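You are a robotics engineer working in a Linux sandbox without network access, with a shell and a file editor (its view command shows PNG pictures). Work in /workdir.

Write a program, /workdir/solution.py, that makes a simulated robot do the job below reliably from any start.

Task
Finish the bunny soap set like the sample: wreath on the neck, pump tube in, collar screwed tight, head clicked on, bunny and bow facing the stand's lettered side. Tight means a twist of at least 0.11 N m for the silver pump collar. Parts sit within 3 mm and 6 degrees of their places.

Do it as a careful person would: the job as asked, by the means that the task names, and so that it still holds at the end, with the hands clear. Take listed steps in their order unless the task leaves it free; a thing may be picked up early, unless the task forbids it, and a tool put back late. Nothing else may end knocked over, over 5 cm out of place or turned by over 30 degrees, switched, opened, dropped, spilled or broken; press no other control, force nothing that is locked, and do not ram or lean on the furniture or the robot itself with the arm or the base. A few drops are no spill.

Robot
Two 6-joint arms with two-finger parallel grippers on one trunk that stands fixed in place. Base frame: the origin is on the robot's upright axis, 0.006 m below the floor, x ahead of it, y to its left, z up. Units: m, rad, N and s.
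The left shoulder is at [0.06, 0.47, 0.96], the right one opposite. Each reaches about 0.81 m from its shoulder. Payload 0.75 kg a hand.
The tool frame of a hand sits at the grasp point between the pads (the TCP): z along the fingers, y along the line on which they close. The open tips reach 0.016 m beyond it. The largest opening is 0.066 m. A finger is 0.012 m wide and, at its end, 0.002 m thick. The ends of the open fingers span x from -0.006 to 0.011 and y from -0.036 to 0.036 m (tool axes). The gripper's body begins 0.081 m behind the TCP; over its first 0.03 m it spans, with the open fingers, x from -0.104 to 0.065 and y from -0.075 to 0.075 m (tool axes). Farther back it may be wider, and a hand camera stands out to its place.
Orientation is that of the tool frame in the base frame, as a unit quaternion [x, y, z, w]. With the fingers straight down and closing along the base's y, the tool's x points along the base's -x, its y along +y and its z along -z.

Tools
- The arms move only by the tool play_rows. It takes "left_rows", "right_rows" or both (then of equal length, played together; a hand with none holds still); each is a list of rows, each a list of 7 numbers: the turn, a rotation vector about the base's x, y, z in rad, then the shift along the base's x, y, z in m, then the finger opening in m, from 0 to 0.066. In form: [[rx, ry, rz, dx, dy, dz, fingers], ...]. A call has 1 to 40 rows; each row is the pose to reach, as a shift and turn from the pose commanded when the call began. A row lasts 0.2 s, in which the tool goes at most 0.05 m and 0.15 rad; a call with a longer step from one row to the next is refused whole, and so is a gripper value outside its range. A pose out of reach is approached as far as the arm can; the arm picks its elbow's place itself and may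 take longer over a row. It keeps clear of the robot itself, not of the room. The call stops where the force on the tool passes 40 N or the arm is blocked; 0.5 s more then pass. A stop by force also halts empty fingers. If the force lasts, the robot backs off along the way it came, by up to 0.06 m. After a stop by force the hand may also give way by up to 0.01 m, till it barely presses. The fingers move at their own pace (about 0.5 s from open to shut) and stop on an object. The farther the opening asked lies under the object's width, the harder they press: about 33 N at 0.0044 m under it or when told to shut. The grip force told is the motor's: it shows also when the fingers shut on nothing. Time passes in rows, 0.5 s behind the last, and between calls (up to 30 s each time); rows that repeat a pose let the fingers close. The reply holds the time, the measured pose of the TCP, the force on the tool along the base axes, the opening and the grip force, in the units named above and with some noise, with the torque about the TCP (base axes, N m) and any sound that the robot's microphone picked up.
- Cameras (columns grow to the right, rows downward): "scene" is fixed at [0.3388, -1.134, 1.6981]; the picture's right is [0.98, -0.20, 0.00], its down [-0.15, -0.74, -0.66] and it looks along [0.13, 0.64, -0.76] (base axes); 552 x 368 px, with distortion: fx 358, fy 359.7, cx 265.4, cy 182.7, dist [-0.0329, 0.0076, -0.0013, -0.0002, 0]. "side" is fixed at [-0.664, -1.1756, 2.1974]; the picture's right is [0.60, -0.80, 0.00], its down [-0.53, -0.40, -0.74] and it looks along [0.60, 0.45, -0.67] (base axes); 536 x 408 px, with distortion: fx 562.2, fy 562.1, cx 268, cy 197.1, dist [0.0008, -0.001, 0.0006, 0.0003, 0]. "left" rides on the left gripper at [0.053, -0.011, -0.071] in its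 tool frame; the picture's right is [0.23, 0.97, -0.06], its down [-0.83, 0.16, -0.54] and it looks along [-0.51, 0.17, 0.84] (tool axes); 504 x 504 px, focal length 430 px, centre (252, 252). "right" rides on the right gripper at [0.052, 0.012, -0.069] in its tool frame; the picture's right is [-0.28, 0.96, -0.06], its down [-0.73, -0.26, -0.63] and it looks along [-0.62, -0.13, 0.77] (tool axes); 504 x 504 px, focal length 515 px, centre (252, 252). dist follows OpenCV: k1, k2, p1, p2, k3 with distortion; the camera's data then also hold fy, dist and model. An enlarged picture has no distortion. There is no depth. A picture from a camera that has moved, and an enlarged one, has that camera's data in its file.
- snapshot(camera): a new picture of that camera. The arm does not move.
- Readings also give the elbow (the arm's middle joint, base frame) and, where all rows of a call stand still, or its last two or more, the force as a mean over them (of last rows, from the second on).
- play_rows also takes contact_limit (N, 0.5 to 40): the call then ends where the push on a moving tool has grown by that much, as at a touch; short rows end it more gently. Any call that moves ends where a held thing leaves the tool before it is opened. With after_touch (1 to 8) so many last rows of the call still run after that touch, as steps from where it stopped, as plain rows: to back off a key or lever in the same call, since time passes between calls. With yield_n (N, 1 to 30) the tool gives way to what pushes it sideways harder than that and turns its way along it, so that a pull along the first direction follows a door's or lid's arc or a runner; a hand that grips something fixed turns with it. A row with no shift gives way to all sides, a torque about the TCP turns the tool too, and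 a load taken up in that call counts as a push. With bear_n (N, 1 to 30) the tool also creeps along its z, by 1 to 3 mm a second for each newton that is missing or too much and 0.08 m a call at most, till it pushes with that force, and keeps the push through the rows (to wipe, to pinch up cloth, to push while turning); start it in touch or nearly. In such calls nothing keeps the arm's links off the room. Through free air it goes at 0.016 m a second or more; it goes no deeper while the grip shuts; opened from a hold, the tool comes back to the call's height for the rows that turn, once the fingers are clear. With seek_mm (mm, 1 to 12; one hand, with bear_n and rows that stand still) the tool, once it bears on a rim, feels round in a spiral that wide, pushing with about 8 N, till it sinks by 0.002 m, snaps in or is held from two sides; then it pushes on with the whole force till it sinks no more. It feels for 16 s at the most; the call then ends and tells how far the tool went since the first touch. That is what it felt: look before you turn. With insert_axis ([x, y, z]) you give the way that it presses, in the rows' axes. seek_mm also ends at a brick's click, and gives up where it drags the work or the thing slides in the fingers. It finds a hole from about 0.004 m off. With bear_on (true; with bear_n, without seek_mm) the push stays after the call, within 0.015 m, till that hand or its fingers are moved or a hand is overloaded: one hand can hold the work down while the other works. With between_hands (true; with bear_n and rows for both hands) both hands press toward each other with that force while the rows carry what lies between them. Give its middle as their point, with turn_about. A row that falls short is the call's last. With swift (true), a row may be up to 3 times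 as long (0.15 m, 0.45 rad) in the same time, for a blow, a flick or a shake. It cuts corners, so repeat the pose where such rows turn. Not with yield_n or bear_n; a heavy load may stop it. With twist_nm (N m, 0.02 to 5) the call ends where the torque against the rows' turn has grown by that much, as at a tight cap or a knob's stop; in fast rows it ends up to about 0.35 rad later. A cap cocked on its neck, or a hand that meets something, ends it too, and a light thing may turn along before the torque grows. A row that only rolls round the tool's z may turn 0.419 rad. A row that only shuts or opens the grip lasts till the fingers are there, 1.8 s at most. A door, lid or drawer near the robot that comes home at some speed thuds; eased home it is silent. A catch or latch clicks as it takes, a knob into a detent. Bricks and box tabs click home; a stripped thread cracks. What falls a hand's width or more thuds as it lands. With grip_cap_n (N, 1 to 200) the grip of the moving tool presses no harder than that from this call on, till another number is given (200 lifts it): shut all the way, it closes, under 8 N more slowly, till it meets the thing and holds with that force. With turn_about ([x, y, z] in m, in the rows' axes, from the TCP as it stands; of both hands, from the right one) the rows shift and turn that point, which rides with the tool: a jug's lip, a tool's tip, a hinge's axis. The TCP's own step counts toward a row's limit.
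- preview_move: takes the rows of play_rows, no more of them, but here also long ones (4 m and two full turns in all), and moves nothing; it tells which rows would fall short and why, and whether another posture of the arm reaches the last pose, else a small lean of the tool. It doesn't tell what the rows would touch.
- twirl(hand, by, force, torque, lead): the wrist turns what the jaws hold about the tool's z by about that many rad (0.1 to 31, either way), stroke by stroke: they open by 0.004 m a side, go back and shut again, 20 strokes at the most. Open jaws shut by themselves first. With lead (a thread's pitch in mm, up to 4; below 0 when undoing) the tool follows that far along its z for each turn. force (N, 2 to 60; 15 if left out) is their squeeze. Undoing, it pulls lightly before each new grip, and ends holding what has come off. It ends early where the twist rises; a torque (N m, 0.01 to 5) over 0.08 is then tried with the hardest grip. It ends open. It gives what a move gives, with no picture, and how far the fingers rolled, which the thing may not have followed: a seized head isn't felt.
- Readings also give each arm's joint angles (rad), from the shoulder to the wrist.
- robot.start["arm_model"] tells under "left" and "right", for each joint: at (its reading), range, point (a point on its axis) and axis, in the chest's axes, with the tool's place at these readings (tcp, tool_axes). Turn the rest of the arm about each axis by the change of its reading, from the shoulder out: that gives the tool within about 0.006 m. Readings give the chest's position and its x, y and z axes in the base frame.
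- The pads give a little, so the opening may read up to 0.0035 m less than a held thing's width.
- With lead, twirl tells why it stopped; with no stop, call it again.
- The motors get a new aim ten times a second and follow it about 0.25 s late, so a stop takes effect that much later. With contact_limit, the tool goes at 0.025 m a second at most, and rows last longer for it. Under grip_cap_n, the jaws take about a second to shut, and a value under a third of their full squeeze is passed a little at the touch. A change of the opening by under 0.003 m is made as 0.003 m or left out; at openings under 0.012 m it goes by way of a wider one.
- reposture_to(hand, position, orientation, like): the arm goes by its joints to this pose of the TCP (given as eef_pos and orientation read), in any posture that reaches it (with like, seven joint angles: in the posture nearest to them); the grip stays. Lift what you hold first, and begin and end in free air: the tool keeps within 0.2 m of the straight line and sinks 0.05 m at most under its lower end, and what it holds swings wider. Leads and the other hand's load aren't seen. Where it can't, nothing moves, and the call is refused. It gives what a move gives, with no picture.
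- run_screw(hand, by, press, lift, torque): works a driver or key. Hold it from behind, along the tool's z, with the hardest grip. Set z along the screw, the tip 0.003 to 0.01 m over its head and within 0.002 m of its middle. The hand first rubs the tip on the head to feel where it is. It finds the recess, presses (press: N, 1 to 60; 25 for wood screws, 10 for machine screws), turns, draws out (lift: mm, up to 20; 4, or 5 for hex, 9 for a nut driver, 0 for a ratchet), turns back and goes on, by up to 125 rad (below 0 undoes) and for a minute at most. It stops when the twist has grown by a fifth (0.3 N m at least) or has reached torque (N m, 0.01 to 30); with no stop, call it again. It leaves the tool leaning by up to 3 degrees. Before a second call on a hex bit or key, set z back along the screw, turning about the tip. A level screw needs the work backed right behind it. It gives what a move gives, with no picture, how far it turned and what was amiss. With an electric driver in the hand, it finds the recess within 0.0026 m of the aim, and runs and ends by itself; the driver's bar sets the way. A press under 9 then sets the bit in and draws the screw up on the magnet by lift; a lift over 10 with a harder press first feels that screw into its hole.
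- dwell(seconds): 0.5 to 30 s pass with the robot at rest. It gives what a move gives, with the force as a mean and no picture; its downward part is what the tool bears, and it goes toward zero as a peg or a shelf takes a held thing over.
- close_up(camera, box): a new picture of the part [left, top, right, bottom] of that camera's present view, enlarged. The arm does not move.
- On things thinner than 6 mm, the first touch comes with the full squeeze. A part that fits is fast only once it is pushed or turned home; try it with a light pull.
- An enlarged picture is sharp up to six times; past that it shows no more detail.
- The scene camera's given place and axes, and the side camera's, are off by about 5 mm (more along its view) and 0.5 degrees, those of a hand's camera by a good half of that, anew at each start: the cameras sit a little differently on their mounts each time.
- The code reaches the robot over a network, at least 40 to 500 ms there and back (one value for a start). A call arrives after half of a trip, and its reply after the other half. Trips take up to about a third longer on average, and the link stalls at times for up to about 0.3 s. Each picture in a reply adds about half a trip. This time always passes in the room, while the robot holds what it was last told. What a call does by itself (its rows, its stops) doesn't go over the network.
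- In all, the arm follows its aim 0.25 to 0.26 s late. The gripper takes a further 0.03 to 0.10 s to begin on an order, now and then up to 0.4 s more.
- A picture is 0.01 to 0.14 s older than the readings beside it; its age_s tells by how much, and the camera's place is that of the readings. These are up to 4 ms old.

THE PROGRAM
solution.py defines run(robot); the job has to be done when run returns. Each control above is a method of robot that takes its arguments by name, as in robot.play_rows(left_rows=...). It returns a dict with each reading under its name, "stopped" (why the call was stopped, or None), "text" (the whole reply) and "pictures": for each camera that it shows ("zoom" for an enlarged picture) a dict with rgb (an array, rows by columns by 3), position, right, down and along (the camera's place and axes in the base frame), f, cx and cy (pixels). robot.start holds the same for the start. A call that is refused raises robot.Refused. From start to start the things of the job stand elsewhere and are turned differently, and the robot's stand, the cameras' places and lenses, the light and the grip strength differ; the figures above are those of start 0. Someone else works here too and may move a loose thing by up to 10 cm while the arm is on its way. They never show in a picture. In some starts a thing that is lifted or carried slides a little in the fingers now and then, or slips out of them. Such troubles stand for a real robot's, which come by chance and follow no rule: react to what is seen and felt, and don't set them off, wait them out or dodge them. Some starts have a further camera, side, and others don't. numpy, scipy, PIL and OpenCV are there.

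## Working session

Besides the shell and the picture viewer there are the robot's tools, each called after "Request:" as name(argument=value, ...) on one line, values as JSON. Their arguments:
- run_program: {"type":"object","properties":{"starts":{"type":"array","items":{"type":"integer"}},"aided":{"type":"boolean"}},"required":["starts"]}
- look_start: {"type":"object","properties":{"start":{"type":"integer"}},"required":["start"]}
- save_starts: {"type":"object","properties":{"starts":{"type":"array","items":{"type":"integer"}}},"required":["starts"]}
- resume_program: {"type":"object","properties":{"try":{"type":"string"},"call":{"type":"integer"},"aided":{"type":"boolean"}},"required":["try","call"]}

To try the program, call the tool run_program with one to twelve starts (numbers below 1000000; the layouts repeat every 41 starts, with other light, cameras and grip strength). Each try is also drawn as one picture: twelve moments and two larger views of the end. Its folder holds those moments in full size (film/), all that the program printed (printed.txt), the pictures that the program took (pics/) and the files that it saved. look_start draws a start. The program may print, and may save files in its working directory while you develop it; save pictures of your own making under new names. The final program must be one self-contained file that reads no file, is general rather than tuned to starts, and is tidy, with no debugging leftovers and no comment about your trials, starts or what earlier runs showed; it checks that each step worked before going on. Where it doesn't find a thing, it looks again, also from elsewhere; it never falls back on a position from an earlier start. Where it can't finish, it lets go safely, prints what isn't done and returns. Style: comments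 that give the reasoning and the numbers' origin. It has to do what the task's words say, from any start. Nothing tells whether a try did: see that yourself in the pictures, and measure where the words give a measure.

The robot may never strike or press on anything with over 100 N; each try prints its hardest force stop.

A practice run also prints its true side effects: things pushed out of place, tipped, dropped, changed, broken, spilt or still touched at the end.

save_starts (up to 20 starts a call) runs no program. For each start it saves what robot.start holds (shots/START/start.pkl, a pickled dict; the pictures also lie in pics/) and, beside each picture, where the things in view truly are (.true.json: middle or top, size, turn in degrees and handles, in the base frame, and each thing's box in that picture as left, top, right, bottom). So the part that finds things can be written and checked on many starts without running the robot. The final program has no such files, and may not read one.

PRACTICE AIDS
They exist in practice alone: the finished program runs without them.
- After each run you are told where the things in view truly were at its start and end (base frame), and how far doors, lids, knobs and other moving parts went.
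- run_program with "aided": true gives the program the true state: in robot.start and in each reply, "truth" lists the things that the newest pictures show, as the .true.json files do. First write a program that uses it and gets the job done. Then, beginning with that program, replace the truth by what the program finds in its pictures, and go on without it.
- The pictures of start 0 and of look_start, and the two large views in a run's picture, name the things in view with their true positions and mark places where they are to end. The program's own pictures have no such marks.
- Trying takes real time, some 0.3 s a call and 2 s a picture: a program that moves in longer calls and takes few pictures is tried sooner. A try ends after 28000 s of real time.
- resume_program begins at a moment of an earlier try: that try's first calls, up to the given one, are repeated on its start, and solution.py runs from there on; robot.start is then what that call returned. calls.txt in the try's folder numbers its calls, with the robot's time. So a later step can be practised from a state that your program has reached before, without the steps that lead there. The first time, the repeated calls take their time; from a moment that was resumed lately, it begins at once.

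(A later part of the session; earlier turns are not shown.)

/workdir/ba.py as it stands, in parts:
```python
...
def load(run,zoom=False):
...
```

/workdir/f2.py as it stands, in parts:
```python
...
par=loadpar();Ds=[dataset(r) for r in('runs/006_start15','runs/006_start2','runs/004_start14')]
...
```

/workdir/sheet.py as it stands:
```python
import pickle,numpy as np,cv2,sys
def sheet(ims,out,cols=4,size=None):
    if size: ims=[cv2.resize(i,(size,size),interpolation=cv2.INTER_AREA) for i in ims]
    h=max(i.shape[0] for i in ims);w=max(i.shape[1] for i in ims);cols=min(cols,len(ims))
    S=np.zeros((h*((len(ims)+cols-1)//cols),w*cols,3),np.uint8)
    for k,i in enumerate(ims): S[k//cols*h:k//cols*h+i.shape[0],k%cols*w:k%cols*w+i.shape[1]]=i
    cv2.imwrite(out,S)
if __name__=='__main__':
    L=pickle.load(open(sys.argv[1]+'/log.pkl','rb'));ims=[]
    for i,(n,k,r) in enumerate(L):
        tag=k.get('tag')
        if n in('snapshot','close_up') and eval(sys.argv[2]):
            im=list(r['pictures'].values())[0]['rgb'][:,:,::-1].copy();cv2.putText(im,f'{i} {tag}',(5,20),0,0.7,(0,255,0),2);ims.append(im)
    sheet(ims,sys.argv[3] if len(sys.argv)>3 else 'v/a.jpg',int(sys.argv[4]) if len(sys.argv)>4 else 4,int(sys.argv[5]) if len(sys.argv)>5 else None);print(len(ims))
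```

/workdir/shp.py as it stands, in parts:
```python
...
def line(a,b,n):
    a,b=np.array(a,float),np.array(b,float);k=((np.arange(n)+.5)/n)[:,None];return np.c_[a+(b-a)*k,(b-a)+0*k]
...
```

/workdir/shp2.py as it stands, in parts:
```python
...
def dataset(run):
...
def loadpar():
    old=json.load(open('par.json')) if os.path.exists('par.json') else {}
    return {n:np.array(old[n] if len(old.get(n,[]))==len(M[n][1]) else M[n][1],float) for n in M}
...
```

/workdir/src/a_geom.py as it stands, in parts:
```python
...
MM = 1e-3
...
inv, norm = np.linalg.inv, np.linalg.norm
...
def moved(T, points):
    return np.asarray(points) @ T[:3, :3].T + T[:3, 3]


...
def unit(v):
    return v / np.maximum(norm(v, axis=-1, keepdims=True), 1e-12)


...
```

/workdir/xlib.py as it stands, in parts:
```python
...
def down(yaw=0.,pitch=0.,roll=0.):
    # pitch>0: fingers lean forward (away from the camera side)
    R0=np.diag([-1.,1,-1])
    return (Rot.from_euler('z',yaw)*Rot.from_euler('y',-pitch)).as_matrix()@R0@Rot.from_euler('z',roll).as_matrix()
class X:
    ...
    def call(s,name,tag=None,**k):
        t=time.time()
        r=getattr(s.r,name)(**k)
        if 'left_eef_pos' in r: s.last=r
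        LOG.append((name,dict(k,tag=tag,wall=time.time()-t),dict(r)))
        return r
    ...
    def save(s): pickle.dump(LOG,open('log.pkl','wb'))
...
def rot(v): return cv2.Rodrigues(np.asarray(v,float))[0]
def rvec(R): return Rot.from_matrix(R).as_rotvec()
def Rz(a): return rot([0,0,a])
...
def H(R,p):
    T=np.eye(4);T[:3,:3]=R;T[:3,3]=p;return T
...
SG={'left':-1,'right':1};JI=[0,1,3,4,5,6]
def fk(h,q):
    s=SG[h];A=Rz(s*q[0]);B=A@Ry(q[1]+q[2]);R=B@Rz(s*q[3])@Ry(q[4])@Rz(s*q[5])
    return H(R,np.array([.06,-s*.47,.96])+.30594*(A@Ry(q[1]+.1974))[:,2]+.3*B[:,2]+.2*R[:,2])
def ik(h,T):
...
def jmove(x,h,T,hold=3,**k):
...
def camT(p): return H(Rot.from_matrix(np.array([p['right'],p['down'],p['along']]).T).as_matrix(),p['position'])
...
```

```bash
cd /workdir && cat > plot.py <<'E'
import cv2,numpy as np
from sheet import sheet
def plot(series,w=280,h=280,title=''):
    im=np.full((h,w,3),255,np.uint8);A=np.vstack([np.c_[x,y] for x,y in series]);lo,hi=A.min(0),A.max(0)+1e-9
    f=lambda p:np.int32(np.c_[10+(p[:,0]-lo[0])/(hi-lo)[0]*(w-20),h-20-(p[:,1]-lo[1])/(hi-lo)[1]*(h-40)])
    for (x,y),c in zip(series,[(0,0,220),(200,0,0),(0,150,0),(0,0,0),(200,0,200),(0,160,200)]*9):
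        p=f(np.c_[x,y]);cv2.polylines(im,[p],False,c,1,cv2.LINE_AA)
        for q in p: cv2.circle(im,tuple(q),2,c,-1)
    cv2.putText(im,f'{title} y {lo[1]:.3g}..{hi[1]:.3g}',(3,14),0,.45,0);cv2.putText(im,f'x {lo[0]:.3g}..{hi[0]:.3g}',(3,h-4),0,.45,0);cv2.rectangle(im,(0,0),(w-1,h-1),(128,)*3);return im
E
cat > a8.py <<'E'
from xlib import *
from plot import *
np.set_printoptions(precision=5,suppress=True,linewidth=200)
ims=[]
for st in (2,15):
    L=pickle.load(open(f'runs/007_start{st}/log.pkl','rb'))
    print({k:v for k,v in L[0][2]['pictures']['left'].items() if k!='rgb'})
    L=[l for l in L if 'qc' in l[1]]
    qc=np.array([l[1]['qc'] for l in L]);q=np.array([np.array(l[2]['left_joint angles'])[JI] for l in L])
    e=np.array([fk('left',qq)[:3,3]-l[2]['left_eef_pos'] for qq,l in zip(q,L)]);print(e.mean(0),e.std(0),L[5][2]['chest position'],L[5][2]['chest axes'])
    q=np.array([ik('left',H(fk('left',qq)[:3,:3],l[2]['left_eef_pos'])) for qq,l in zip(q,L)])
    for j in range(6):
        ims.append(plot([((qc[s,j]-qc[s][0,j])*1e3,(q[s,j]-qc[s][0,j])*1e3) for s in (slice(0,45),slice(45,90))],title=str(j)))
sheet(ims,'v/a.png',6)
E
python3 a8.py
```

```text
{'position': array([0.2976, 0.2193, 1.0666]), 'right': array([-0.3416,  0.9399, -0.0019]), 'down': array([0.7286, 0.2661, 0.6312]), 'along': array([ 0.5937,  0.2142, -0.7757]), 'f': 451.6, 'cx': 252.0, 'cy': 252.0, 'age_s': 0.106}
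[ 0.00018 -0.00026 -0.00049] [0.00029 0.00027 0.00027] [-0.0001, 0.0001, 0.96] [[1.0, 0.0, 0.0], [0.0, 1.0, 0.0], [0.0, 0.0, 1.0]]
{'position': array([0.2486, 0.1742, 1.1546]), 'right': array([-0.1482,  0.9885,  0.0317]), 'down': array([0.7526, 0.0919, 0.652 ]), 'along': array([ 0.6416,  0.1205, -0.7576]), 'f': 524.7, 'cx': 252.0, 'cy': 252.0, 'age_s': 0.025}
[ 0.00008 -0.00029 -0.00046] [0.00029 0.00025 0.00033] [0.0, 0.0, 0.96] [[1.0, 0.0, 0.0], [0.0, 1.0, 0.0], [0.0, 0.0, 1.0]]
```

View /workdir/v/a.png

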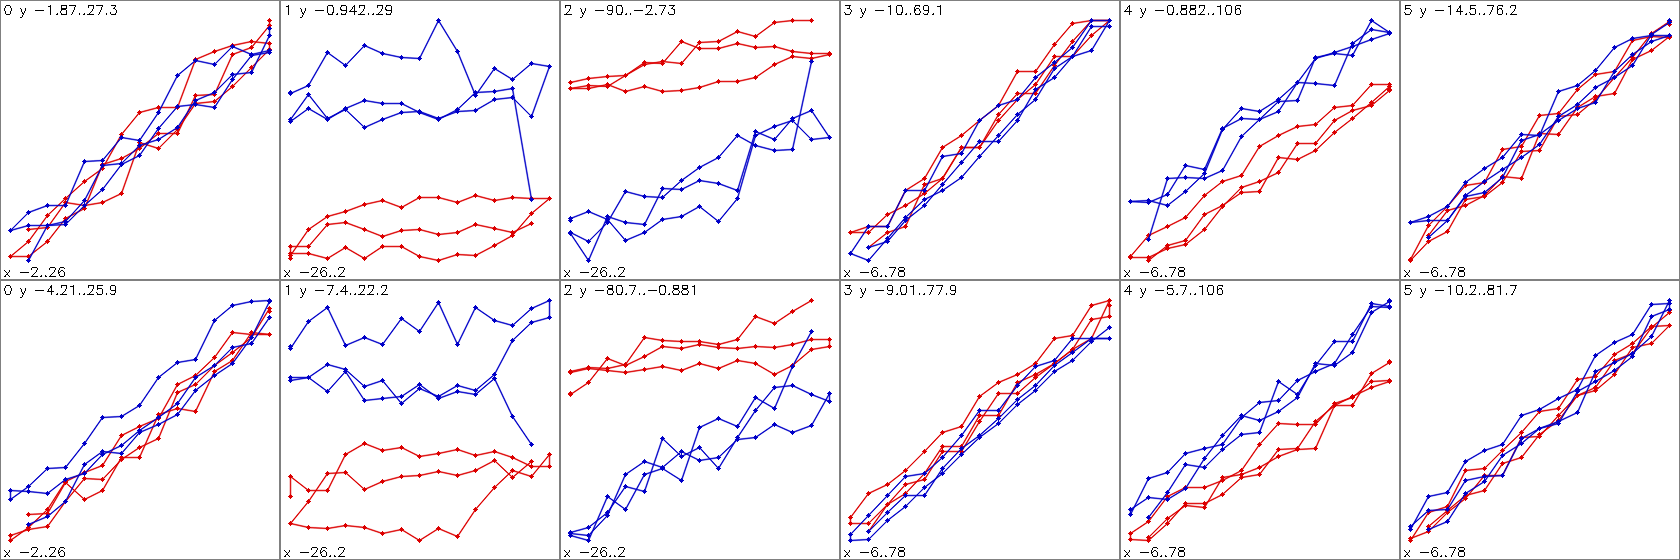

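```bash
cd /workdir && python3 - <<'E'
from xlib import *
np.set_printoptions(precision=1,suppress=True,linewidth=200)
L=pickle.load(open(f'runs/007_start2/log.pkl','rb'))
L=[l for l in L if 'qc' in l[1]]
for n,k,r in L[:32]+L[45:56]:
    q=np.array(r['left_joint angles'])[JI]
    print(np.round(q*1e3).astype(int),np.round((q-k['qc'])*1e3).astype(int),np.array(r['left_eef_pos'])*1e3,(r['left_eef_pos']-fk('left',k['qc'])[:3,3])*1e3,r['left_contact_force'])
print(L[50][2]['text'][:300])
E
```

```text
[ 799  246 1311   12 1588  101] [ 1  4 -1 -6 -3 -6] [ 358.2  159.6 1041.2] [ 1.  -0.4 -0.8] [-3.4, 3.5, -3.1]
[ 799  246 1307   17 1597  110] [-1  6 -3 -7  0 -3] [ 356.5  159.8 1041.8] [ 1.4  0.5 -1.6] [-4.9, 5.1, -3.9]
[ 803  246 1307   19 1599  113] [  1   8  -1 -11  -4  -6] [ 355.1  158.8 1041.8] [ 2.2  0.2 -3.1] [-4.3, 4.2, -3.7]
[ 803  246 1304   33 1609  117] [-1 10 -2 -3  0 -8] [ 352.3  157.9 1043.2] [ 1.6  0.  -3.2] [-2.8, 2.9, -3.1]
[ 803  246 1304   35 1614  124] [-3 12  0 -7 -1 -7] [ 351.   158.4 1043.1] [ 2.5  1.2 -4.8] [-2.2, 3.3, -3.5]
[ 805  246 1300   45 1620  124] [ -3  14  -2  -3  -1 -13] [ 348.9  157.1 1044.4] [ 2.5  0.6 -5. ] [-3.3, 4.7, -3.6]
[ 810  246 1300   45 1621  140] [ 0 16  0 -9 -6 -3] [ 346.9  155.3 1044.2] [ 2.7 -0.6 -6.8] [0.9, -0.1, -1.0]
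[ 810  246 1293   56 1635  140] [-2 18 -5 -4  2 -9] [ 344.5  155.1 1046.7] [ 2.5 -0.1 -5.8] [-2.7, 2.8, -3.5]
[ 812  246 1292   63 1635  150] [-2 20 -4 -3 -4 -5] [ 342.8  153.5 1046.9] [ 3.  -1.1 -7.1] [0.5, -0.5, -0.9]
[ 815  246 1292   63 1639  154] [-1 22 -2 -9 -6 -7] [ 341.4  153.  1046.9] [ 3.8 -0.9 -8.7] [1.0, -1.1, -1.6]
[ 815  246 1290   72 1646  155] [ -3  24  -2  -6  -5 -12] [ 339.5  152.3 1047.8] [ 4.1 -1.  -9.3] [-1.3, 1.4, -3.4]
[ 817  246 1285   80 1653  168] [-3 26 -5 -4 -4 -5] [ 337.4  151.1 1049.3] [ 4.2 -1.6 -9.4] [1.1, -1.4, -1.6]
[ 819  244 1285   87 1660  171] [-3 26 -3 -3 -3 -8] [ 334.4  150.8 1050.5] [ 3.4 -1.3 -9.7] [2.4, -1.6, -2.7]
[ 820  243 1285   87 1667  175] [ -4  27  -1  -9  -2 -10] [ 332.9  151.1 1050.9] [  4.1  -0.5 -10.9] [1.4, -0.2, -4.4]
[ 822  243 1285   87 1667  176] [-2 27 -1 -9 -2 -9] [ 332.5  151.1 1051.3] [  3.7  -0.5 -10.5] [0.7, -0.6, -4.2]
[ 822  243 1285   87 1667  176] [ 0 25 -3 -3  4 -3] [ 332.4  151.  1051.3] [ 1.4 -1.1 -8.9] [-0.1, -0.9, -3.3]
[ 822  243 1285   86 1658  175] [ 2 23 -5  2  1  2] [ 333.8  150.1 1051.1] [ 0.6 -2.6 -7.6] [1.9, -3.0, 0.4]
[ 822  243 1285   79 1656  164] [ 4 21 -7  1  5 -3] [ 335.6  150.7 1051.1] [ 0.2 -2.6 -6. ] [1.7, -1.7, -0.1]
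[ 820  243 1285   70 1649  162] [ 4 19 -9 -2  4  1] [ 337.9  151.4 1050.9] [ 0.3 -2.5 -4.7] [0.8, -1.5, -0.1]
[ 815  243 1285   70 1648  157] [  1  17 -11   4   9   2] [ 340.2  152.6 1050.8] [ 0.4 -2.  -3.2] [1.4, -2.1, 2.6]
[ 815  243 1285   59 1644  148] [  3  15 -13  -1  11  -1] [ 342.3  153.5 1050.6] [ 0.3 -1.7 -1.9] [0.7, -1.9, 1.3]
[ 815  243 1285   54 1639  148] [  5  13 -15   0  12   5] [ 343.7  153.9 1050.7] [-0.5 -2.  -0.3] [0.5, 1.3, 1.7]
[ 812  243 1286   49 1627  136] [  4  11 -16   1   6  -1] [ 346.7  153.8 1050.1] [ 0.3 -2.7  0.7] [2.3, -2.3, 3.0]
[ 806  243 1286   45 1625  133] [  0   9 -18   3  10   2] [ 349.   155.1 1049.8] [ 0.5 -2.1  1.9] [-1.1, -0.3, 1.7]
[ 806  243 1288   35 1618  122] [  2   7 -18  -1   9  -3] [ 351.6  156.2 1049.3] [ 0.9 -1.7  2.9] [0.8, -2.2, 2.8]
[ 803  244 1292   31 1609  120] [  1   6 -16   1   6   1] [ 353.7  156.5 1047.3] [ 0.8 -2.1  2.4] [1.1, -2.0, 2.1]
[ 801  246 1293   19 1606  112] [  1   6 -17  -5   9  -1] [ 356.3  158.5 1045.9] [ 1.2 -0.8  2.5] [-0.1, 1.4, 0.5]
[ 798  248 1293   19 1602  105] [  0   6 -19   1  11  -2] [ 358.1  158.6 1044.9] [ 0.9 -1.4  2.9] [-0.6, 0.2, 1.6]
[ 798  250 1297   17 1590   94] [  2   6 -17   5   5  -7] [ 360.2  158.2 1043.6] [ 0.8 -2.6  3.1] [1.1, -1.3, 3.2]
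[ 798  250 1297   17 1590   94] [  2   6 -17   5   5  -7] [ 360.2  158.2 1043.5] [ 0.8 -2.6  3. ] [0.5, -1.5, 2.9]
[ 798  250 1297   17 1590  101] [  0   8 -15  -1  -1  -6] [ 360.2  158.2 1043.5] [ 3.  -1.8  1.5] [0.7, -1.3, 3.3]
[ 798  250 1299   23 1593  103] [ -2  10 -11  -1  -4 -10] [ 358.1  157.5 1043.3] [ 3.  -1.8 -0.1] [0.7, -1.8, 0.7]
[ 981  705  668   14 1751   82] [ -2   7 -18  -6   8  -6] [ 356.7   21.6 1008.8] [2.5 0.2 1.8] [-7.2, 10.6, -4.6]
[ 984  717  641   16 1775   87] [ -1  21 -43 -10  26  -7] [ 354.3   20.4 1010.8] [ 2.5 -0.6  2.1] [-7.1, 11.1, -3.6]
[ 984  717  641   23 1775   96] [ -3  23 -41  -9  20  -4] [ 353.1   19.7 1011. ] [ 3.8 -0.9  0.6] [3.6, -6.4, 3.3]
[ 988  717  642   28 1775   99] [ -1  25 -38 -10  14  -7] [ 351.1   18.6 1010.7] [ 4.2 -1.7 -1.4] [-0.7, 1.0, -1.5]
[ 990  717  642   35 1780  105] [ -1  27 -36  -9  13  -7] [ 348.4   18.4 1010.8] [ 4.  -1.5 -3. ] [-1.8, 3.4, -2.9]
[ 993  717  630   42 1798  119] [  0  29 -46  -8  25   1] [ 344.8   18.5 1013.8] [ 2.8 -1.1 -1.7] [-3.1, 6.3, -3.8]
[ 995  717  628   49 1805  122] [  0  31 -46  -7  26  -2] [ 342.6   18.3 1014.4] [ 3.1 -1.  -2.8] [-4.3, 8.2, -4.1]
[ 997  717  627   49 1806  126] [  0  33 -45 -13  21  -4] [ 341.1   17.4 1015.2] [ 4.  -1.6 -3.7] [1.5, -1.3, -0.5]
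[1000  717  620   56 1820  131] [  1  35 -50 -12  29  -5] [ 337.8   17.5 1017.1] [ 3.1 -1.2 -3.5] [-3.5, 6.0, -4.1]
[1000  717  621   66 1819  133] [ -1  37 -47  -8  22  -9] [ 336.1   16.3 1016.9] [ 3.9 -2.1 -5.5] [7.2, -11.6, 5.3]
[1000  717  621   70 1819  145] [ -3  39 -45 -10  16  -3] [ 335.5   16.1 1017. ] [ 5.7 -2.1 -7.1] [1.6, -1.8, -0.7]
time: 57.6
left_eef_pos: [0.3448, 0.0185, 1.0138]
left_orientation: [0.427, 0.904, -0.016, -0.013]
left_contact_force: [-3.1, 6.3, -3.8]
left_wrist_torque: [-0.14, -0.15, 0.03]
left_opening: 0.066
left_gripper_force: 0.0
left_joint angles: [0.993, 0.717, 0.0, 0.63, 0.042, 1.798, 0.119]
left_elbow: [
```

```bash
cd /workdir && cat > e6.py <<'E'
def run(robot):
    x=X(robot);h='left'
    try:
        jmove(x,'right',H(down(.3),(.3,-.35,1.1)))
        jmove(x,h,H(down(-.7),(.36,.16,1.0)))
        z=[0.]*6+[.066]
        for i in range(12): x.call('play_rows','z1',left_rows=[z])
        for i in range(10): x.call('play_rows','z5',left_rows=[z]*5)
        for i in range(4): x.call('play_rows','other',right_rows=[z])
        for i in range(20): x.call('play_rows','ud',left_rows=[[0,0,0,0,0,.01*k*(-1)**i,.066] for k in(1,2,3)])
        for i in range(20): x.call('play_rows','udc',left_rows=[[0,0,0,0,0,.01*k*(-1)**i,.066] for k in(1,2,3)],contact_limit=15)
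        for i in range(14): x.call('play_rows','dith',left_rows=[[0,0,0,0,0,a*1e-3,.066] for a in(10,10,-8,-8,6.5,6.5,-5,-5,4,4,-3,-3,0)])
        for lim in (2,3,4,5,6,8,10):
            for s in (1,-1): x.call('play_rows',f'lim{lim}',left_rows=[[0,0,0,0,0,.004*k*s,.066] for k in range(1,9)],contact_limit=lim)
    finally: x.save()
E
cat xlib.py e6.py > solution.py
```

```text
(no output)
```

Request:
run_program(starts=[15], aided=true)

```text
start 15: the program ran to its end; ended at 162 s after 96 calls; force stops 0; side effects: none; picture: runs/008_start15/film.png
truly, at the start (base frame, m): marble soap stand middle [0.374, 0.069, 0.76], turned -54.0 degrees; small bunny bottle middle [0.418, 0.227, 0.814], turned -62.0 degrees; paper rose wreath middle [0.34, 0.199, 0.758], turned -76.0 degrees; white pump tube middle [0.327, 0.329, 0.832], turned -52.0 degrees; purple satin bow middle [0.266, 0.014, 0.759], turned 146.0 degrees; oval guest soap middle [0.347, -0.22, 0.762], turned 35.0 degrees; silver pump collar middle [0.314, -0.055, 0.76], turned -60.0 degrees; silver pump head middle [0.293, -0.108, 0.761], turned -51.0 degrees; sample soap set middle [0.423, -0.148, 0.85], turned -86.0 degrees; flat paintbrush middle [0.582, -0.181, 0.757], turned -44.0 degrees; tall pump holder middle [0.327, 0.329, 0.811], turned -71.0 degrees; scalloped paper plate middle [0.571, 0.217, 0.802], turned -61.0 degrees; paint bottle cap middle [0.514, 0.514, 0.986], turned -11.0 degrees; wrapped napkin pack middle [0.596, 0.229, 0.8], turned -60.0 degrees; soap dispenser bottle middle [0.746, -0.275, 0.795], turned -62.0 degrees; paint bottle middle [0.514, 0.514, 0.942], turned -11.0 degrees
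truly, at the end (base frame, m): marble soap stand middle [0.374, 0.069, 0.76], turned -54.0 degrees; small bunny bottle middle [0.418, 0.227, 0.814], turned -62.0 degrees; paper rose wreath middle [0.34, 0.199, 0.758], turned -76.0 degrees; white pump tube middle [0.327, 0.329, 0.832], turned -52.0 degrees; purple satin bow middle [0.266, 0.014, 0.759], turned 146.0 degrees; oval guest soap middle [0.347, -0.22, 0.762], turned 35.0 degrees; silver pump collar middle [0.314, -0.055, 0.76], turned -60.0 degrees; silver pump head middle [0.293, -0.108, 0.761], turned -51.0 degrees; tall pump holder middle [0.327, 0.329, 0.811], turned -71.0 degrees; scalloped paper plate middle [0.571, 0.217, 0.802], turned -61.0 degrees; wrapped napkin pack middle [0.596, 0.229, 0.8], turned -60.0 degrees; sample soap set middle [0.423, -0.148, 0.85], turned -86.0 degrees; sealed sequin box middle [0.493, 0.414, 0.768], turned -108.0 degrees; gel pen cap middle [0.64, 0.182, 0.758], turned 98.0 degrees; black plastic tray middle [0.493, 0.414, 0.758], turned -108.0 degrees; paint bottle cap middle [0.514, 0.514, 0.986], turned -11.0 degrees
```

```bash
cd /workdir && python3 - <<'E'
from xlib import *
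np.set_printoptions(precision=1,suppress=True,linewidth=200)
L=pickle.load(open(f'runs/008_start15/log.pkl','rb'))
for tag in ('z1','z5','other','ud','udc','dith'):
    P=np.array([np.r_[(np.array(r['left_eef_pos'])-[.36,.16,1])@Rz(-.8)*1e3,rvec(Rot.from_quat(r['left_orientation']).as_matrix()@down(-.7).T)@Rz(-.8)*1e3,np.array(r['left_contact_force'])@Rz(-.8)] for n,k,r in L if k.get('tag')==tag])
    print(tag)
    for Q in ([P[::2],P[1::2]] if tag[:2]=='ud' else [P]): print(' ',Q.mean(0),np.round(Q.std(0),2).tolist())
    if tag=='z1': print(P)
for n,k,r in L:
    if str(k.get('tag')).startswith('lim'): print(k['tag'],r['time'],r['left_eef_pos'],r['left_contact_force'],r['stopped'])
E
```

```text
z1
  [-1.6 -0.4  3.7 -8.9  0.1 -0.4  0.1 -0.2  1.9] [0.0, 0.0, 0.0, 0.0, 0.0, 0.0, 0.69, 0.43, 0.51]
[[-1.6 -0.4  3.7 -8.9  0.1 -0.4  0.9 -0.6  2.4]
 [-1.6 -0.4  3.7 -8.9  0.1 -0.4 -0.6  0.2  1.4]
 [-1.6 -0.4  3.7 -8.9  0.1 -0.4  0.9 -0.3  2.4]
 [-1.6 -0.4  3.7 -8.9  0.1 -0.4  0.4 -0.1  2.3]
 [-1.6 -0.4  3.7 -8.9  0.1 -0.4 -0.1  0.1  1.9]
 [-1.6 -0.4  3.7 -8.9  0.1 -0.4  0.3  0.6  1.5]
 [-1.6 -0.4  3.7 -8.9  0.1 -0.4 -0.3 -0.9  1.3]
 [-1.6 -0.4  3.7 -8.9  0.1 -0.4 -1.  -0.9  1.2]
 [-1.6 -0.4  3.7 -8.9  0.1 -0.4 -0.9 -0.1  1.5]
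 [-1.6 -0.4  3.7 -8.9  0.1 -0.4  0.9 -0.2  1.5]
 [-1.6 -0.4  3.7 -8.9  0.1 -0.4  0.9 -0.6  2.5]
 [-1.6 -0.4  3.7 -8.9  0.1 -0.4  0.4  0.1  2.6]]
z5
  [-1.6 -0.4  3.6 -8.9  0.1 -0.4 -0.   0.3  2.2] [0.0, 0.0, 0.05, 0.0, 0.0, 0.0, 0.61, 0.5, 0.51]
other
  [-1.6 -0.4  3.6 -8.9  0.1 -0.4  0.3 -0.3  2.2] [0.0, 0.0, 0.0, 0.0, 0.0, 0.0, 0.75, 0.54, 0.35]
ud
  [-1.9  0.1 26.1 -9.9 13.6 -1.4 -5.6  0.  -3.1] [0.29, 0.3, 1.27, 0.55, 2.67, 0.94, 0.91, 0.39, 0.57]
  [ -0.3   0.4   3.5 -10.2  -1.4   0.6   1.3  -0.1   2.7] [0.51, 0.25, 0.9, 0.42, 1.88, 1.26, 0.86, 0.47, 0.62]
udc
  [ -2.1   0.5  24.7 -10.9  17.4  -2.1  -4.2  -0.2  -3.4] [0.43, 0.16, 1.02, 0.42, 1.8, 0.56, 0.55, 0.49, 0.49]
  [ -0.4   0.7   2.1 -10.9   1.4  -0.4   2.6  -0.    2.5] [0.48, 0.15, 0.87, 0.78, 1.66, 0.0, 0.7, 0.78, 0.41]
dith
  [ -0.8   0.4  -0.6 -10.7   3.7  -0.4  -1.3  -0.2  -0.3] [0.63, 0.29, 0.8, 0.66, 2.53, 0.0, 1.77, 0.44, 0.81]
lim2 137.4 [0.3592, 0.1614, 1.0008] [0.0, -0.8, 1.6] stopped in row 3 (left hand): the force on the tool changed by as much as was asked; the commanded pose now lies on the row's line, as far along as the tool got
lim2 138.5 [0.3593, 0.1615, 0.9989] [-2.4, 2.3, -2.4] stopped in row 3 (left hand): the force on the tool changed by as much as was asked; the commanded pose now lies on the row's line, as far along as the tool got
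lim3 140.7 [0.359, 0.1612, 1.0269] [-2.1, 1.3, -3.4] None
lim3 141.9 [0.359, 0.1609, 1.0251] [-1.9, 1.0, -3.1] stopped in row 3 (left hand): the force on the tool changed by as much as was asked; the commanded pose now lies on the row's line, as far along as the tool got
lim4 144.4 [0.3604, 0.1603, 1.0568] [4.1, -2.5, 2.8] stopped in row 8 (left hand): the force on the tool changed by as much as was asked; the commanded pose now lies on the row's line, as far along as the tool got
lim4 146.6 [0.3603, 0.1604, 1.0241] [3.9, -3.8, 3.0] None
lim5 147.8 [0.3601, 0.1605, 1.0249] [4.3, -4.6, 3.4] stopped in row 3 (left hand): the force on the tool changed by as much as was asked; the commanded pose now lies on the row's line, as far along as the tool got
lim5 150.0 [0.3596, 0.1599, 0.9975] [1.5, -1.9, 2.7] None
lim6 151.2 [0.3588, 0.1609, 0.9989] [0.2, -0.1, 0.5] stopped in row 3 (left hand): the force on the tool changed by as much as was asked; the commanded pose now lies on the row's line, as far along as the tool got
lim6 153.4 [0.3594, 0.1607, 0.9713] [0.8, -0.8, 2.8] None
lim8 155.6 [0.3584, 0.1615, 0.9914] [-1.6, 2.1, -2.8] None
lim8 157.7 [0.3596, 0.1604, 0.9711] [0.1, -1.8, 2.4] None
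lim10 159.9 [0.3582, 0.1624, 0.9905] [-1.9, 1.2, -2.0] None
lim10 162.1 [0.3602, 0.1608, 0.9712] [1.5, -0.4, 2.7] None
```

```bash
cd /workdir
cat > lay.py <<'E'
import json,glob,numpy as np,cv2
from sheet import sheet
T={}
for s in range(20):
    T[s]={}
    for f in glob.glob(f'shots/{s}/pics/*.true.json'):
        for t in json.load(open(f))['things']: T[s][t['name']]=t
if __name__=='__main__':
  ims=[]
  for s in T:
    im=np.full((300,400,3),255,np.uint8);f=lambda x,y:(int((.62-y)*400),int((.85-x)*400))
    for sg in(1,-1): cv2.circle(im,f(.06,.47*sg),int(.55*400),(200,200,200))
    for n,t in T[s].items():
        h=t['foot_top_z'][1]-.76;c=(0,0,255) if h>.07 else (200,100,0)
        cv2.polylines(im,[np.int32([f(*(p/1e3)) for p in cv2.boxPoints((np.array(t['centre'][:2])*1e3,np.array(t['size'][:2])*1e3,t['yaw']))])],True,c,1,cv2.LINE_AA)
        if n.split()[-1] not in('lid','cap','tray','pack','holder'): cv2.putText(im,n.split()[-1][:3],np.array(f(*t['centre'][:2]))+[-9,3],0,.35,(0,0,0),1,cv2.LINE_AA)
    cv2.putText(im,str(s),(5,290),0,.6,0);cv2.rectangle(im,(0,0),(399,299),0);ims.append(im)
  sheet(ims,'v/a.png',4)
E
python3 lay.py
```

```text
(no output)
```

View /workdir/v/a.png

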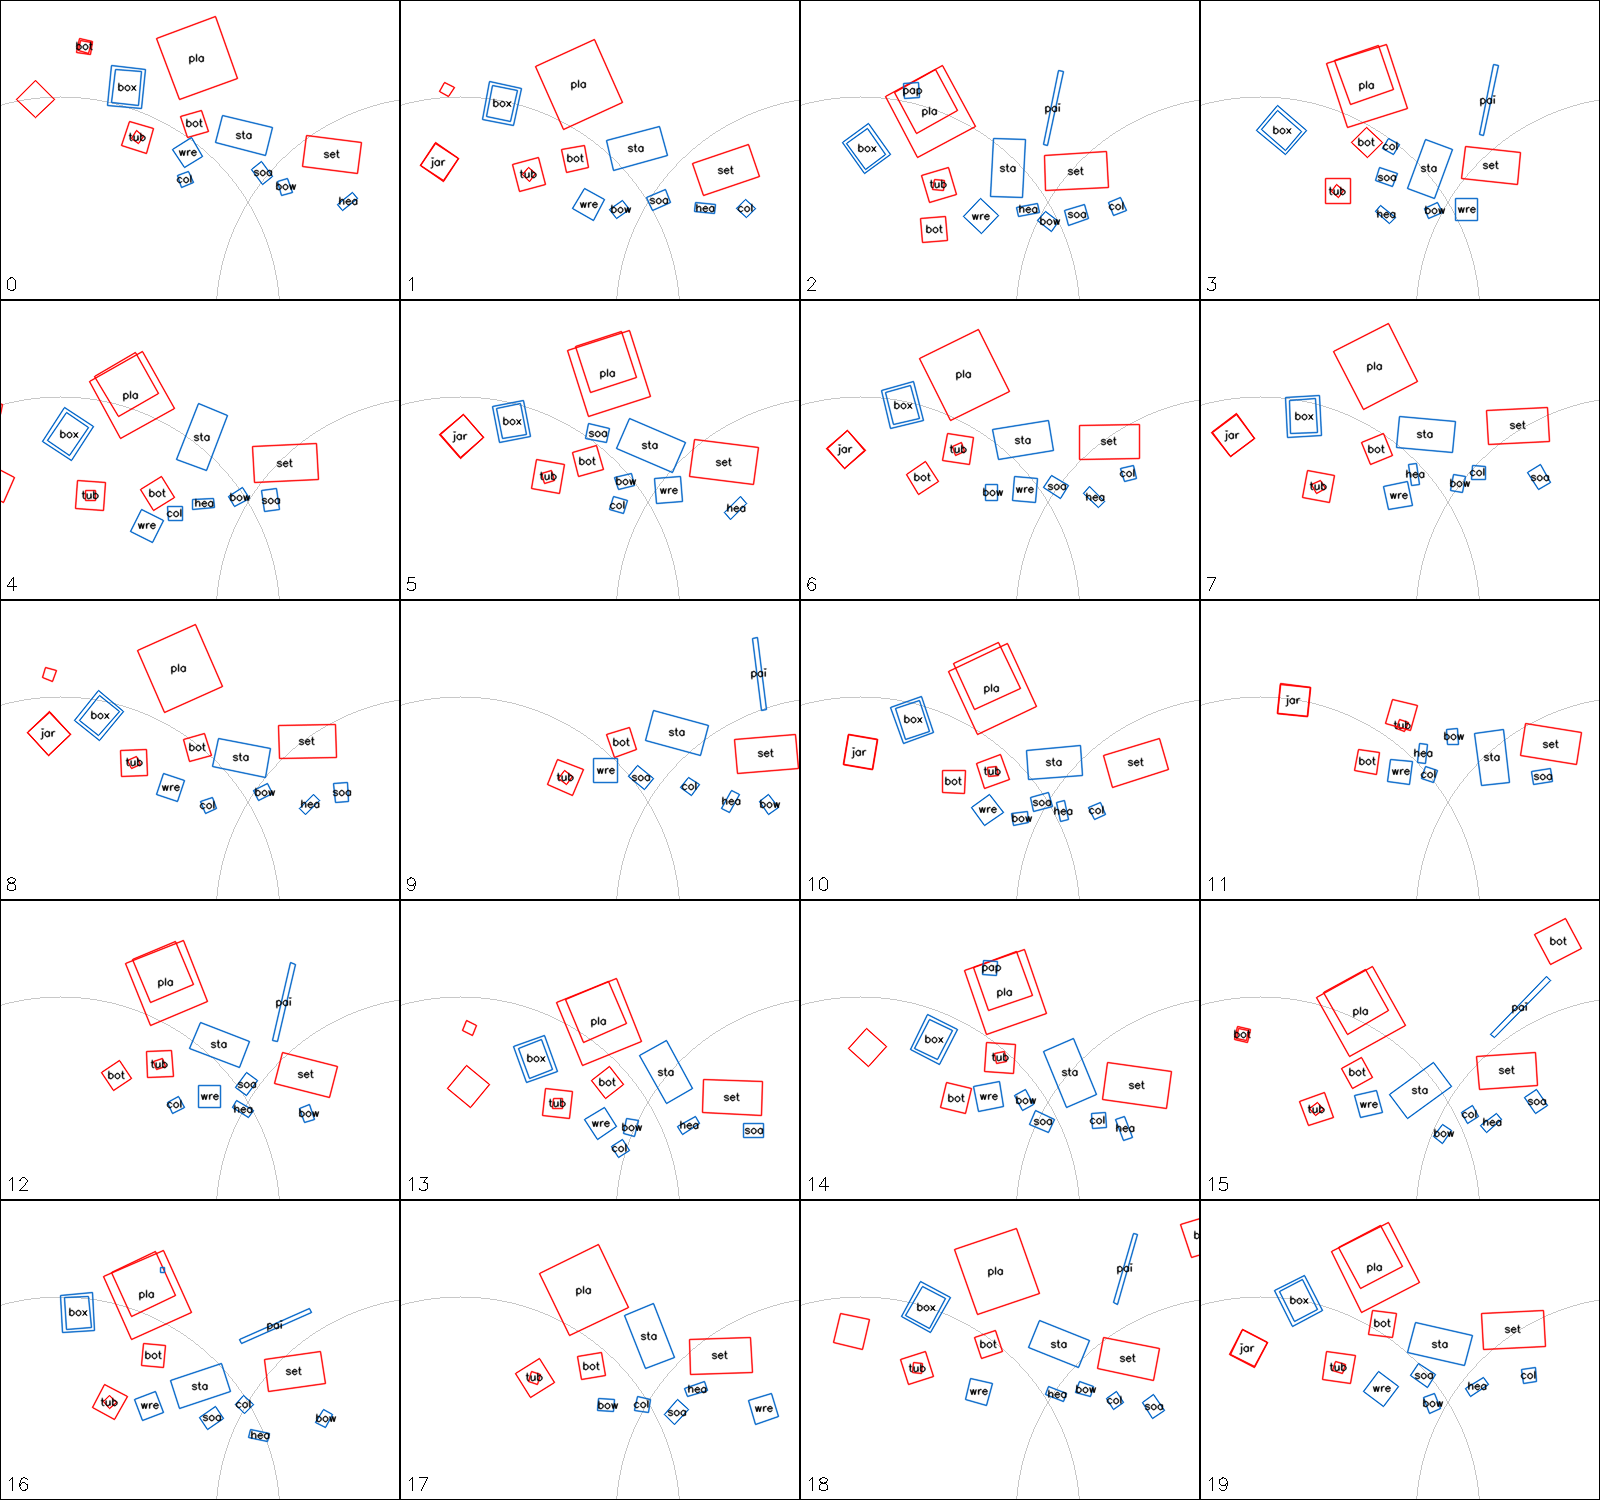

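```bash
cd /workdir && cat f2.py; cat > f4.py <<'E'
from shp2 import *
Ds=[dataset(r) for r in('runs/004_start14','runs/006_start15','runs/006_start2')];par=loadpar()
def rect(D,v,nm,P):
    T=inv(D['st']['Ts'][v['k']])@D['st']['O'][nm];c=moved(T,P*D['s']*MM);p=v['p']
    return cv2.remap(p['rgb'][:,:,::-1],np.float32(c[...,:2]/c[...,2:]*p['f']+[p['cx']-.5,p['cy']-.5]),None,1),inv(T)[:3,3]
ims=[]
y,x=np.mgrid[16:-28:-.125,-22:22:.125]
c=[]
for D in Ds:
    for v in D['V']:
        if v['zoom'] and v['tag']=='bow':
            im,e=rect(D,v,'bow',np.dstack([x,y,0*x+9]));c.append((-unit(e)[2],im,e))
c.sort(key=lambda a:a[0])
for _,im,e in c[:2]+c[-2:]: print(e*1e3);ims.append(im)
z,a=np.mgrid[95:25:-.2,-35:35:.2];c=[]
r=np.interp(z,[18,26,34,42,50,62,75,86],par['bottle'][6:14])
for D in Ds:
    for v in D['V']:
        if v['zoom'] and v['tag']=='bottle':
            im,e=rect(D,v,'bottle',np.dstack([r*np.sin(a/29),-r*np.cos(a/29),z]));c.append((unit(e)[1],im,e));cv2.line(im,(175,0),(175,20),(0,0,255))
c.sort(key=lambda a:a[0])
for _,im,e in c[:8:2]: print(e*1e3);ims.append(im)
sheet(ims,'v/a.jpg',4)
E
OMP_NUM_THREADS=1 python3 f4.py
```

```text
from shp2 import *
par=loadpar();Ds=[dataset(r) for r in('runs/006_start15','runs/006_start2','runs/004_start14')]
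for W in eval(sys.argv[1]): solve(Ds,par,W,shape=True)
for n in par: print(n,par[n])
save(Ds,par);show(Ds,par,sys.argv[2].split(','),int(sys.argv[3]),size=400)
[ -9.47  11.67 371.54]
[ 32.74  16.69 374.24]
[-118.44  215.9   228.41]
[  36.2  -291.6   266.33]
[  61.9  -315.8   192.64]
[ 126.66 -335.49  322.3 ]
[  30.77 -328.87  369.25]
[ 203.91 -306.54  348.55]
```

View /workdir/v/a.jpg

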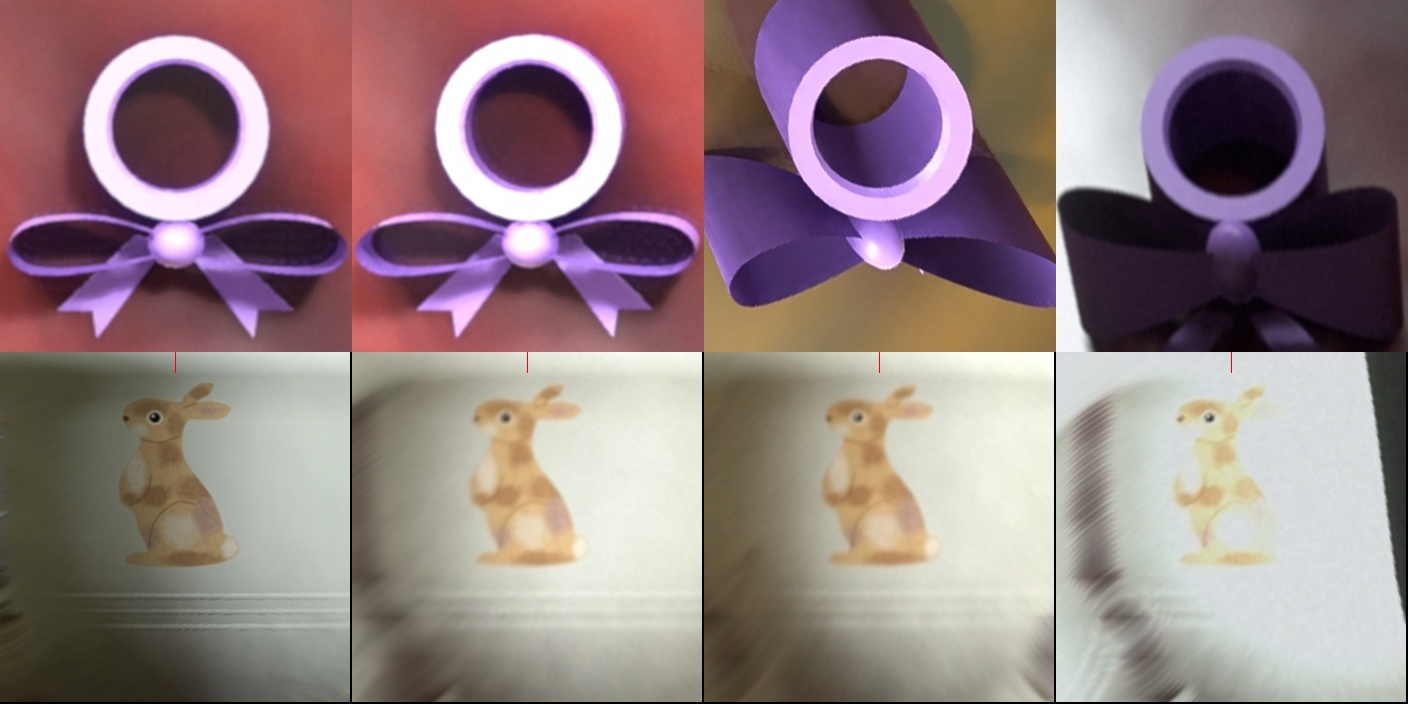

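```bash
cd /workdir && cat > a9.py <<'E'
from xlib import *
import xlib
np.set_printoptions(precision=1,suppress=True,linewidth=200)
for run in ('005_start10','005_start13','005_start14','006_start15','006_start2'):
  L=pickle.load(open(f'runs/{run}/log.pkl','rb'))
  for h in ('left','right'):
    rd=lambda r:H(Rot.from_quat(r[h+'_orientation']).as_matrix(),r[h+'_eef_pos'])
    C=rd(L[0][2]);D=[];qp=np.array(L[0][2][h+'_joint angles'])[JI];dr=np.zeros(6)
    for n,k,r in L:
        if n!='play_rows' or h+'_rows' not in k: continue
        if r['stopped'] or any('reach' in a for a in r): break
        for w in k[h+'_rows']:
            T=H(rot(w[:3])@C[:3,:3],C[:3,3]+w[3:6]);qc=ik(h,T)
            if qc is not None: dr=np.clip(dr+(qc-qp)/.02,-1,1);qp=qc
        C=T
        if qc is None: continue
        q=np.array(r[h+'_joint angles'])[JI];a=q[1]+q[2];g5=(Rz(-SG[h]*q[0])@fk(h,q)[:3,2])[0];g3=np.sin(a)*.8+.2*g5;g2=.6*np.sin(q[1]+.1974)+.4*g3
        D.append((qc-q,dr,[0,g2,g3,0,g5,0]))
    D=np.array(D);out=[]
    for j in range(6):
        m=abs(D[:,1,j])==1;y=D[m,0,j]*1e3;d=D[m,1,j];g=D[m,2,j]
        A=np.c_[d*0+1,d,g,g*d] if j in(1,2) else np.c_[d*0+1,d,g] if j==4 else np.c_[d*0+1,d]
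        c=np.linalg.lstsq(A,y)[0];out.append(f'{c}{(A@c-y).std():.1f}')
    print(run[4:],h[0],len(D),*out)
E
python3 a9.py
```

```text
start10 l 32 [ 3.5 -1.1]4.5 [  8.3   5.8 -33.5  11.1]8.4 [ 77.9 -92.2 -87.6 121.7]12.3 [-12.    1.7]10.0 [-13.2   4.   -0.7]13.4 [8.  1.8]9.5
start10 r 32 [4.5 1.2]4.6 [ 11.8  10.3 -43.7   9.6]8.7 [ 164.9   33.1 -198.9  -22.2]10.6 [-11.2   5.5]9.3 [-13.8  11.5  51.1]12.5 [3.9 3.8]6.5
start13 l 33 [ 3.3 -1.8]5.2 [  7.2  11.4 -30.    2.6]6.8 [ 49.3 -66.4 -56.5  95.2]10.9 [-6.4  0. ]8.9 [-8.1  5.   2.6]12.8 [ 4.4 -0.2]6.5
start13 r 32 [ 4.1 -1.1]5.4 [  2.    4.9 -24.2  11.9]7.4 [ 197.3 -112.1 -243.   154.7]11.5 [-7.5  7. ]10.5 [-9.8  2.4 17.7]12.6 [4.7 0.2]6.3
start14 l 23 [ 4.4 -1.2]5.9 [  3.8   7.  -14.9   1. ]9.0 [  85.7 -259.7  -99.1  334.7]11.6 [-9.5  2.6]10.0 [-12.5   4.8  18.9]15.5 [9.3 1. ]7.7
start14 r 31 [ 4.6 -0.1]4.6 [ 14.9  21.7 -41.  -13.6]7.4 [ 112.   -56.9 -137.3   83.7]12.4 [-9.1  5.2]10.1 [-10.1   5.   -0.6]12.0 [5.1 1.6]4.9
start15 l 36 [ 2.8 -0.5]6.0 [ 19.7   7.3 -47.8  10.6]6.6 [ -5.   85.    1.7 -99. ]8.8 [-5.5  9. ]10.5 [-3.5  2.1 -1. ]8.8 [1.6 0.2]8.4
start15 r 36 [ 3.9 -1.8]4.8 [ 25.   37.  -63.1 -44.8]9.6 [ 281.4 -165.9 -333.6  221.1]14.7 [-6.1  5.7]11.5 [-18.4   1.5  27.5]13.6 [ 5.7 -2.2]7.0
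start2 l 36 [2.9 0.5]5.3 [ 25.5  27.7 -72.3 -23.8]8.0 [ 85.2 -90.2 -84.4 115.7]15.7 [-5.8  3. ]8.0 [-14.5  -0.2   8.1]13.4 [5.1 2.8]6.5
start2 r 36 [ 4.8 -1.3]4.5 [ 22.4  13.1 -63.8  -3.6]8.3 [ 203.7   32.5 -233.3  -37.7]10.6 [-11.2   6.4]6.9 [-15.3   3.1  44.2]11.4 [5.2 2.6]7.8
```

```bash
cd /workdir && cat > f5.py <<'E'
from xlib import *
from sheet import sheet
L=pickle.load(open('runs/004_start14/log.pkl','rb'));ims=[]
for i,(n,k,r) in enumerate(L):
    if 'left_opening' in r: last=r
    if i in(3,6,9):
        p=r['pictures']['left'];T=inv(camT(p))@H(Rot.from_quat(last['right_orientation']).as_matrix(),last['right_eef_pos']);print(inv(T)[:3,3].round(3))
        z,a=np.mgrid[-280:60:.6,-160:160:.6];P=(np.dstack([0*a,a,z]) if i==6 else np.dstack([a,0*a,z]))*1e-3;c=P@T[:3,:3].T+T[:3,3]
        im=cv2.remap(p['rgb'][:,:,::-1],np.float32(c[...,:2]/c[...,2:]*p['f']+251.5),None,2);im=(255*(im/255.)**.6).astype(np.uint8)
        for g in range(-150,151,50): cv2.line(im,(int((g+160)/.6),0),(int((g+160)/.6),600),(0,0,255))
        for g in range(-250,51,50): cv2.line(im,(0,int((g+280)/.6)),(600,int((g+280)/.6)),(0,0,255))
        ims.append(im)
sheet(ims,'v/a.jpg',3)
E
python3 f5.py
```

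```text
[ 0.011  0.452 -0.094]
[-0.453  0.016 -0.092]
[-0.077 -0.446 -0.088]
```

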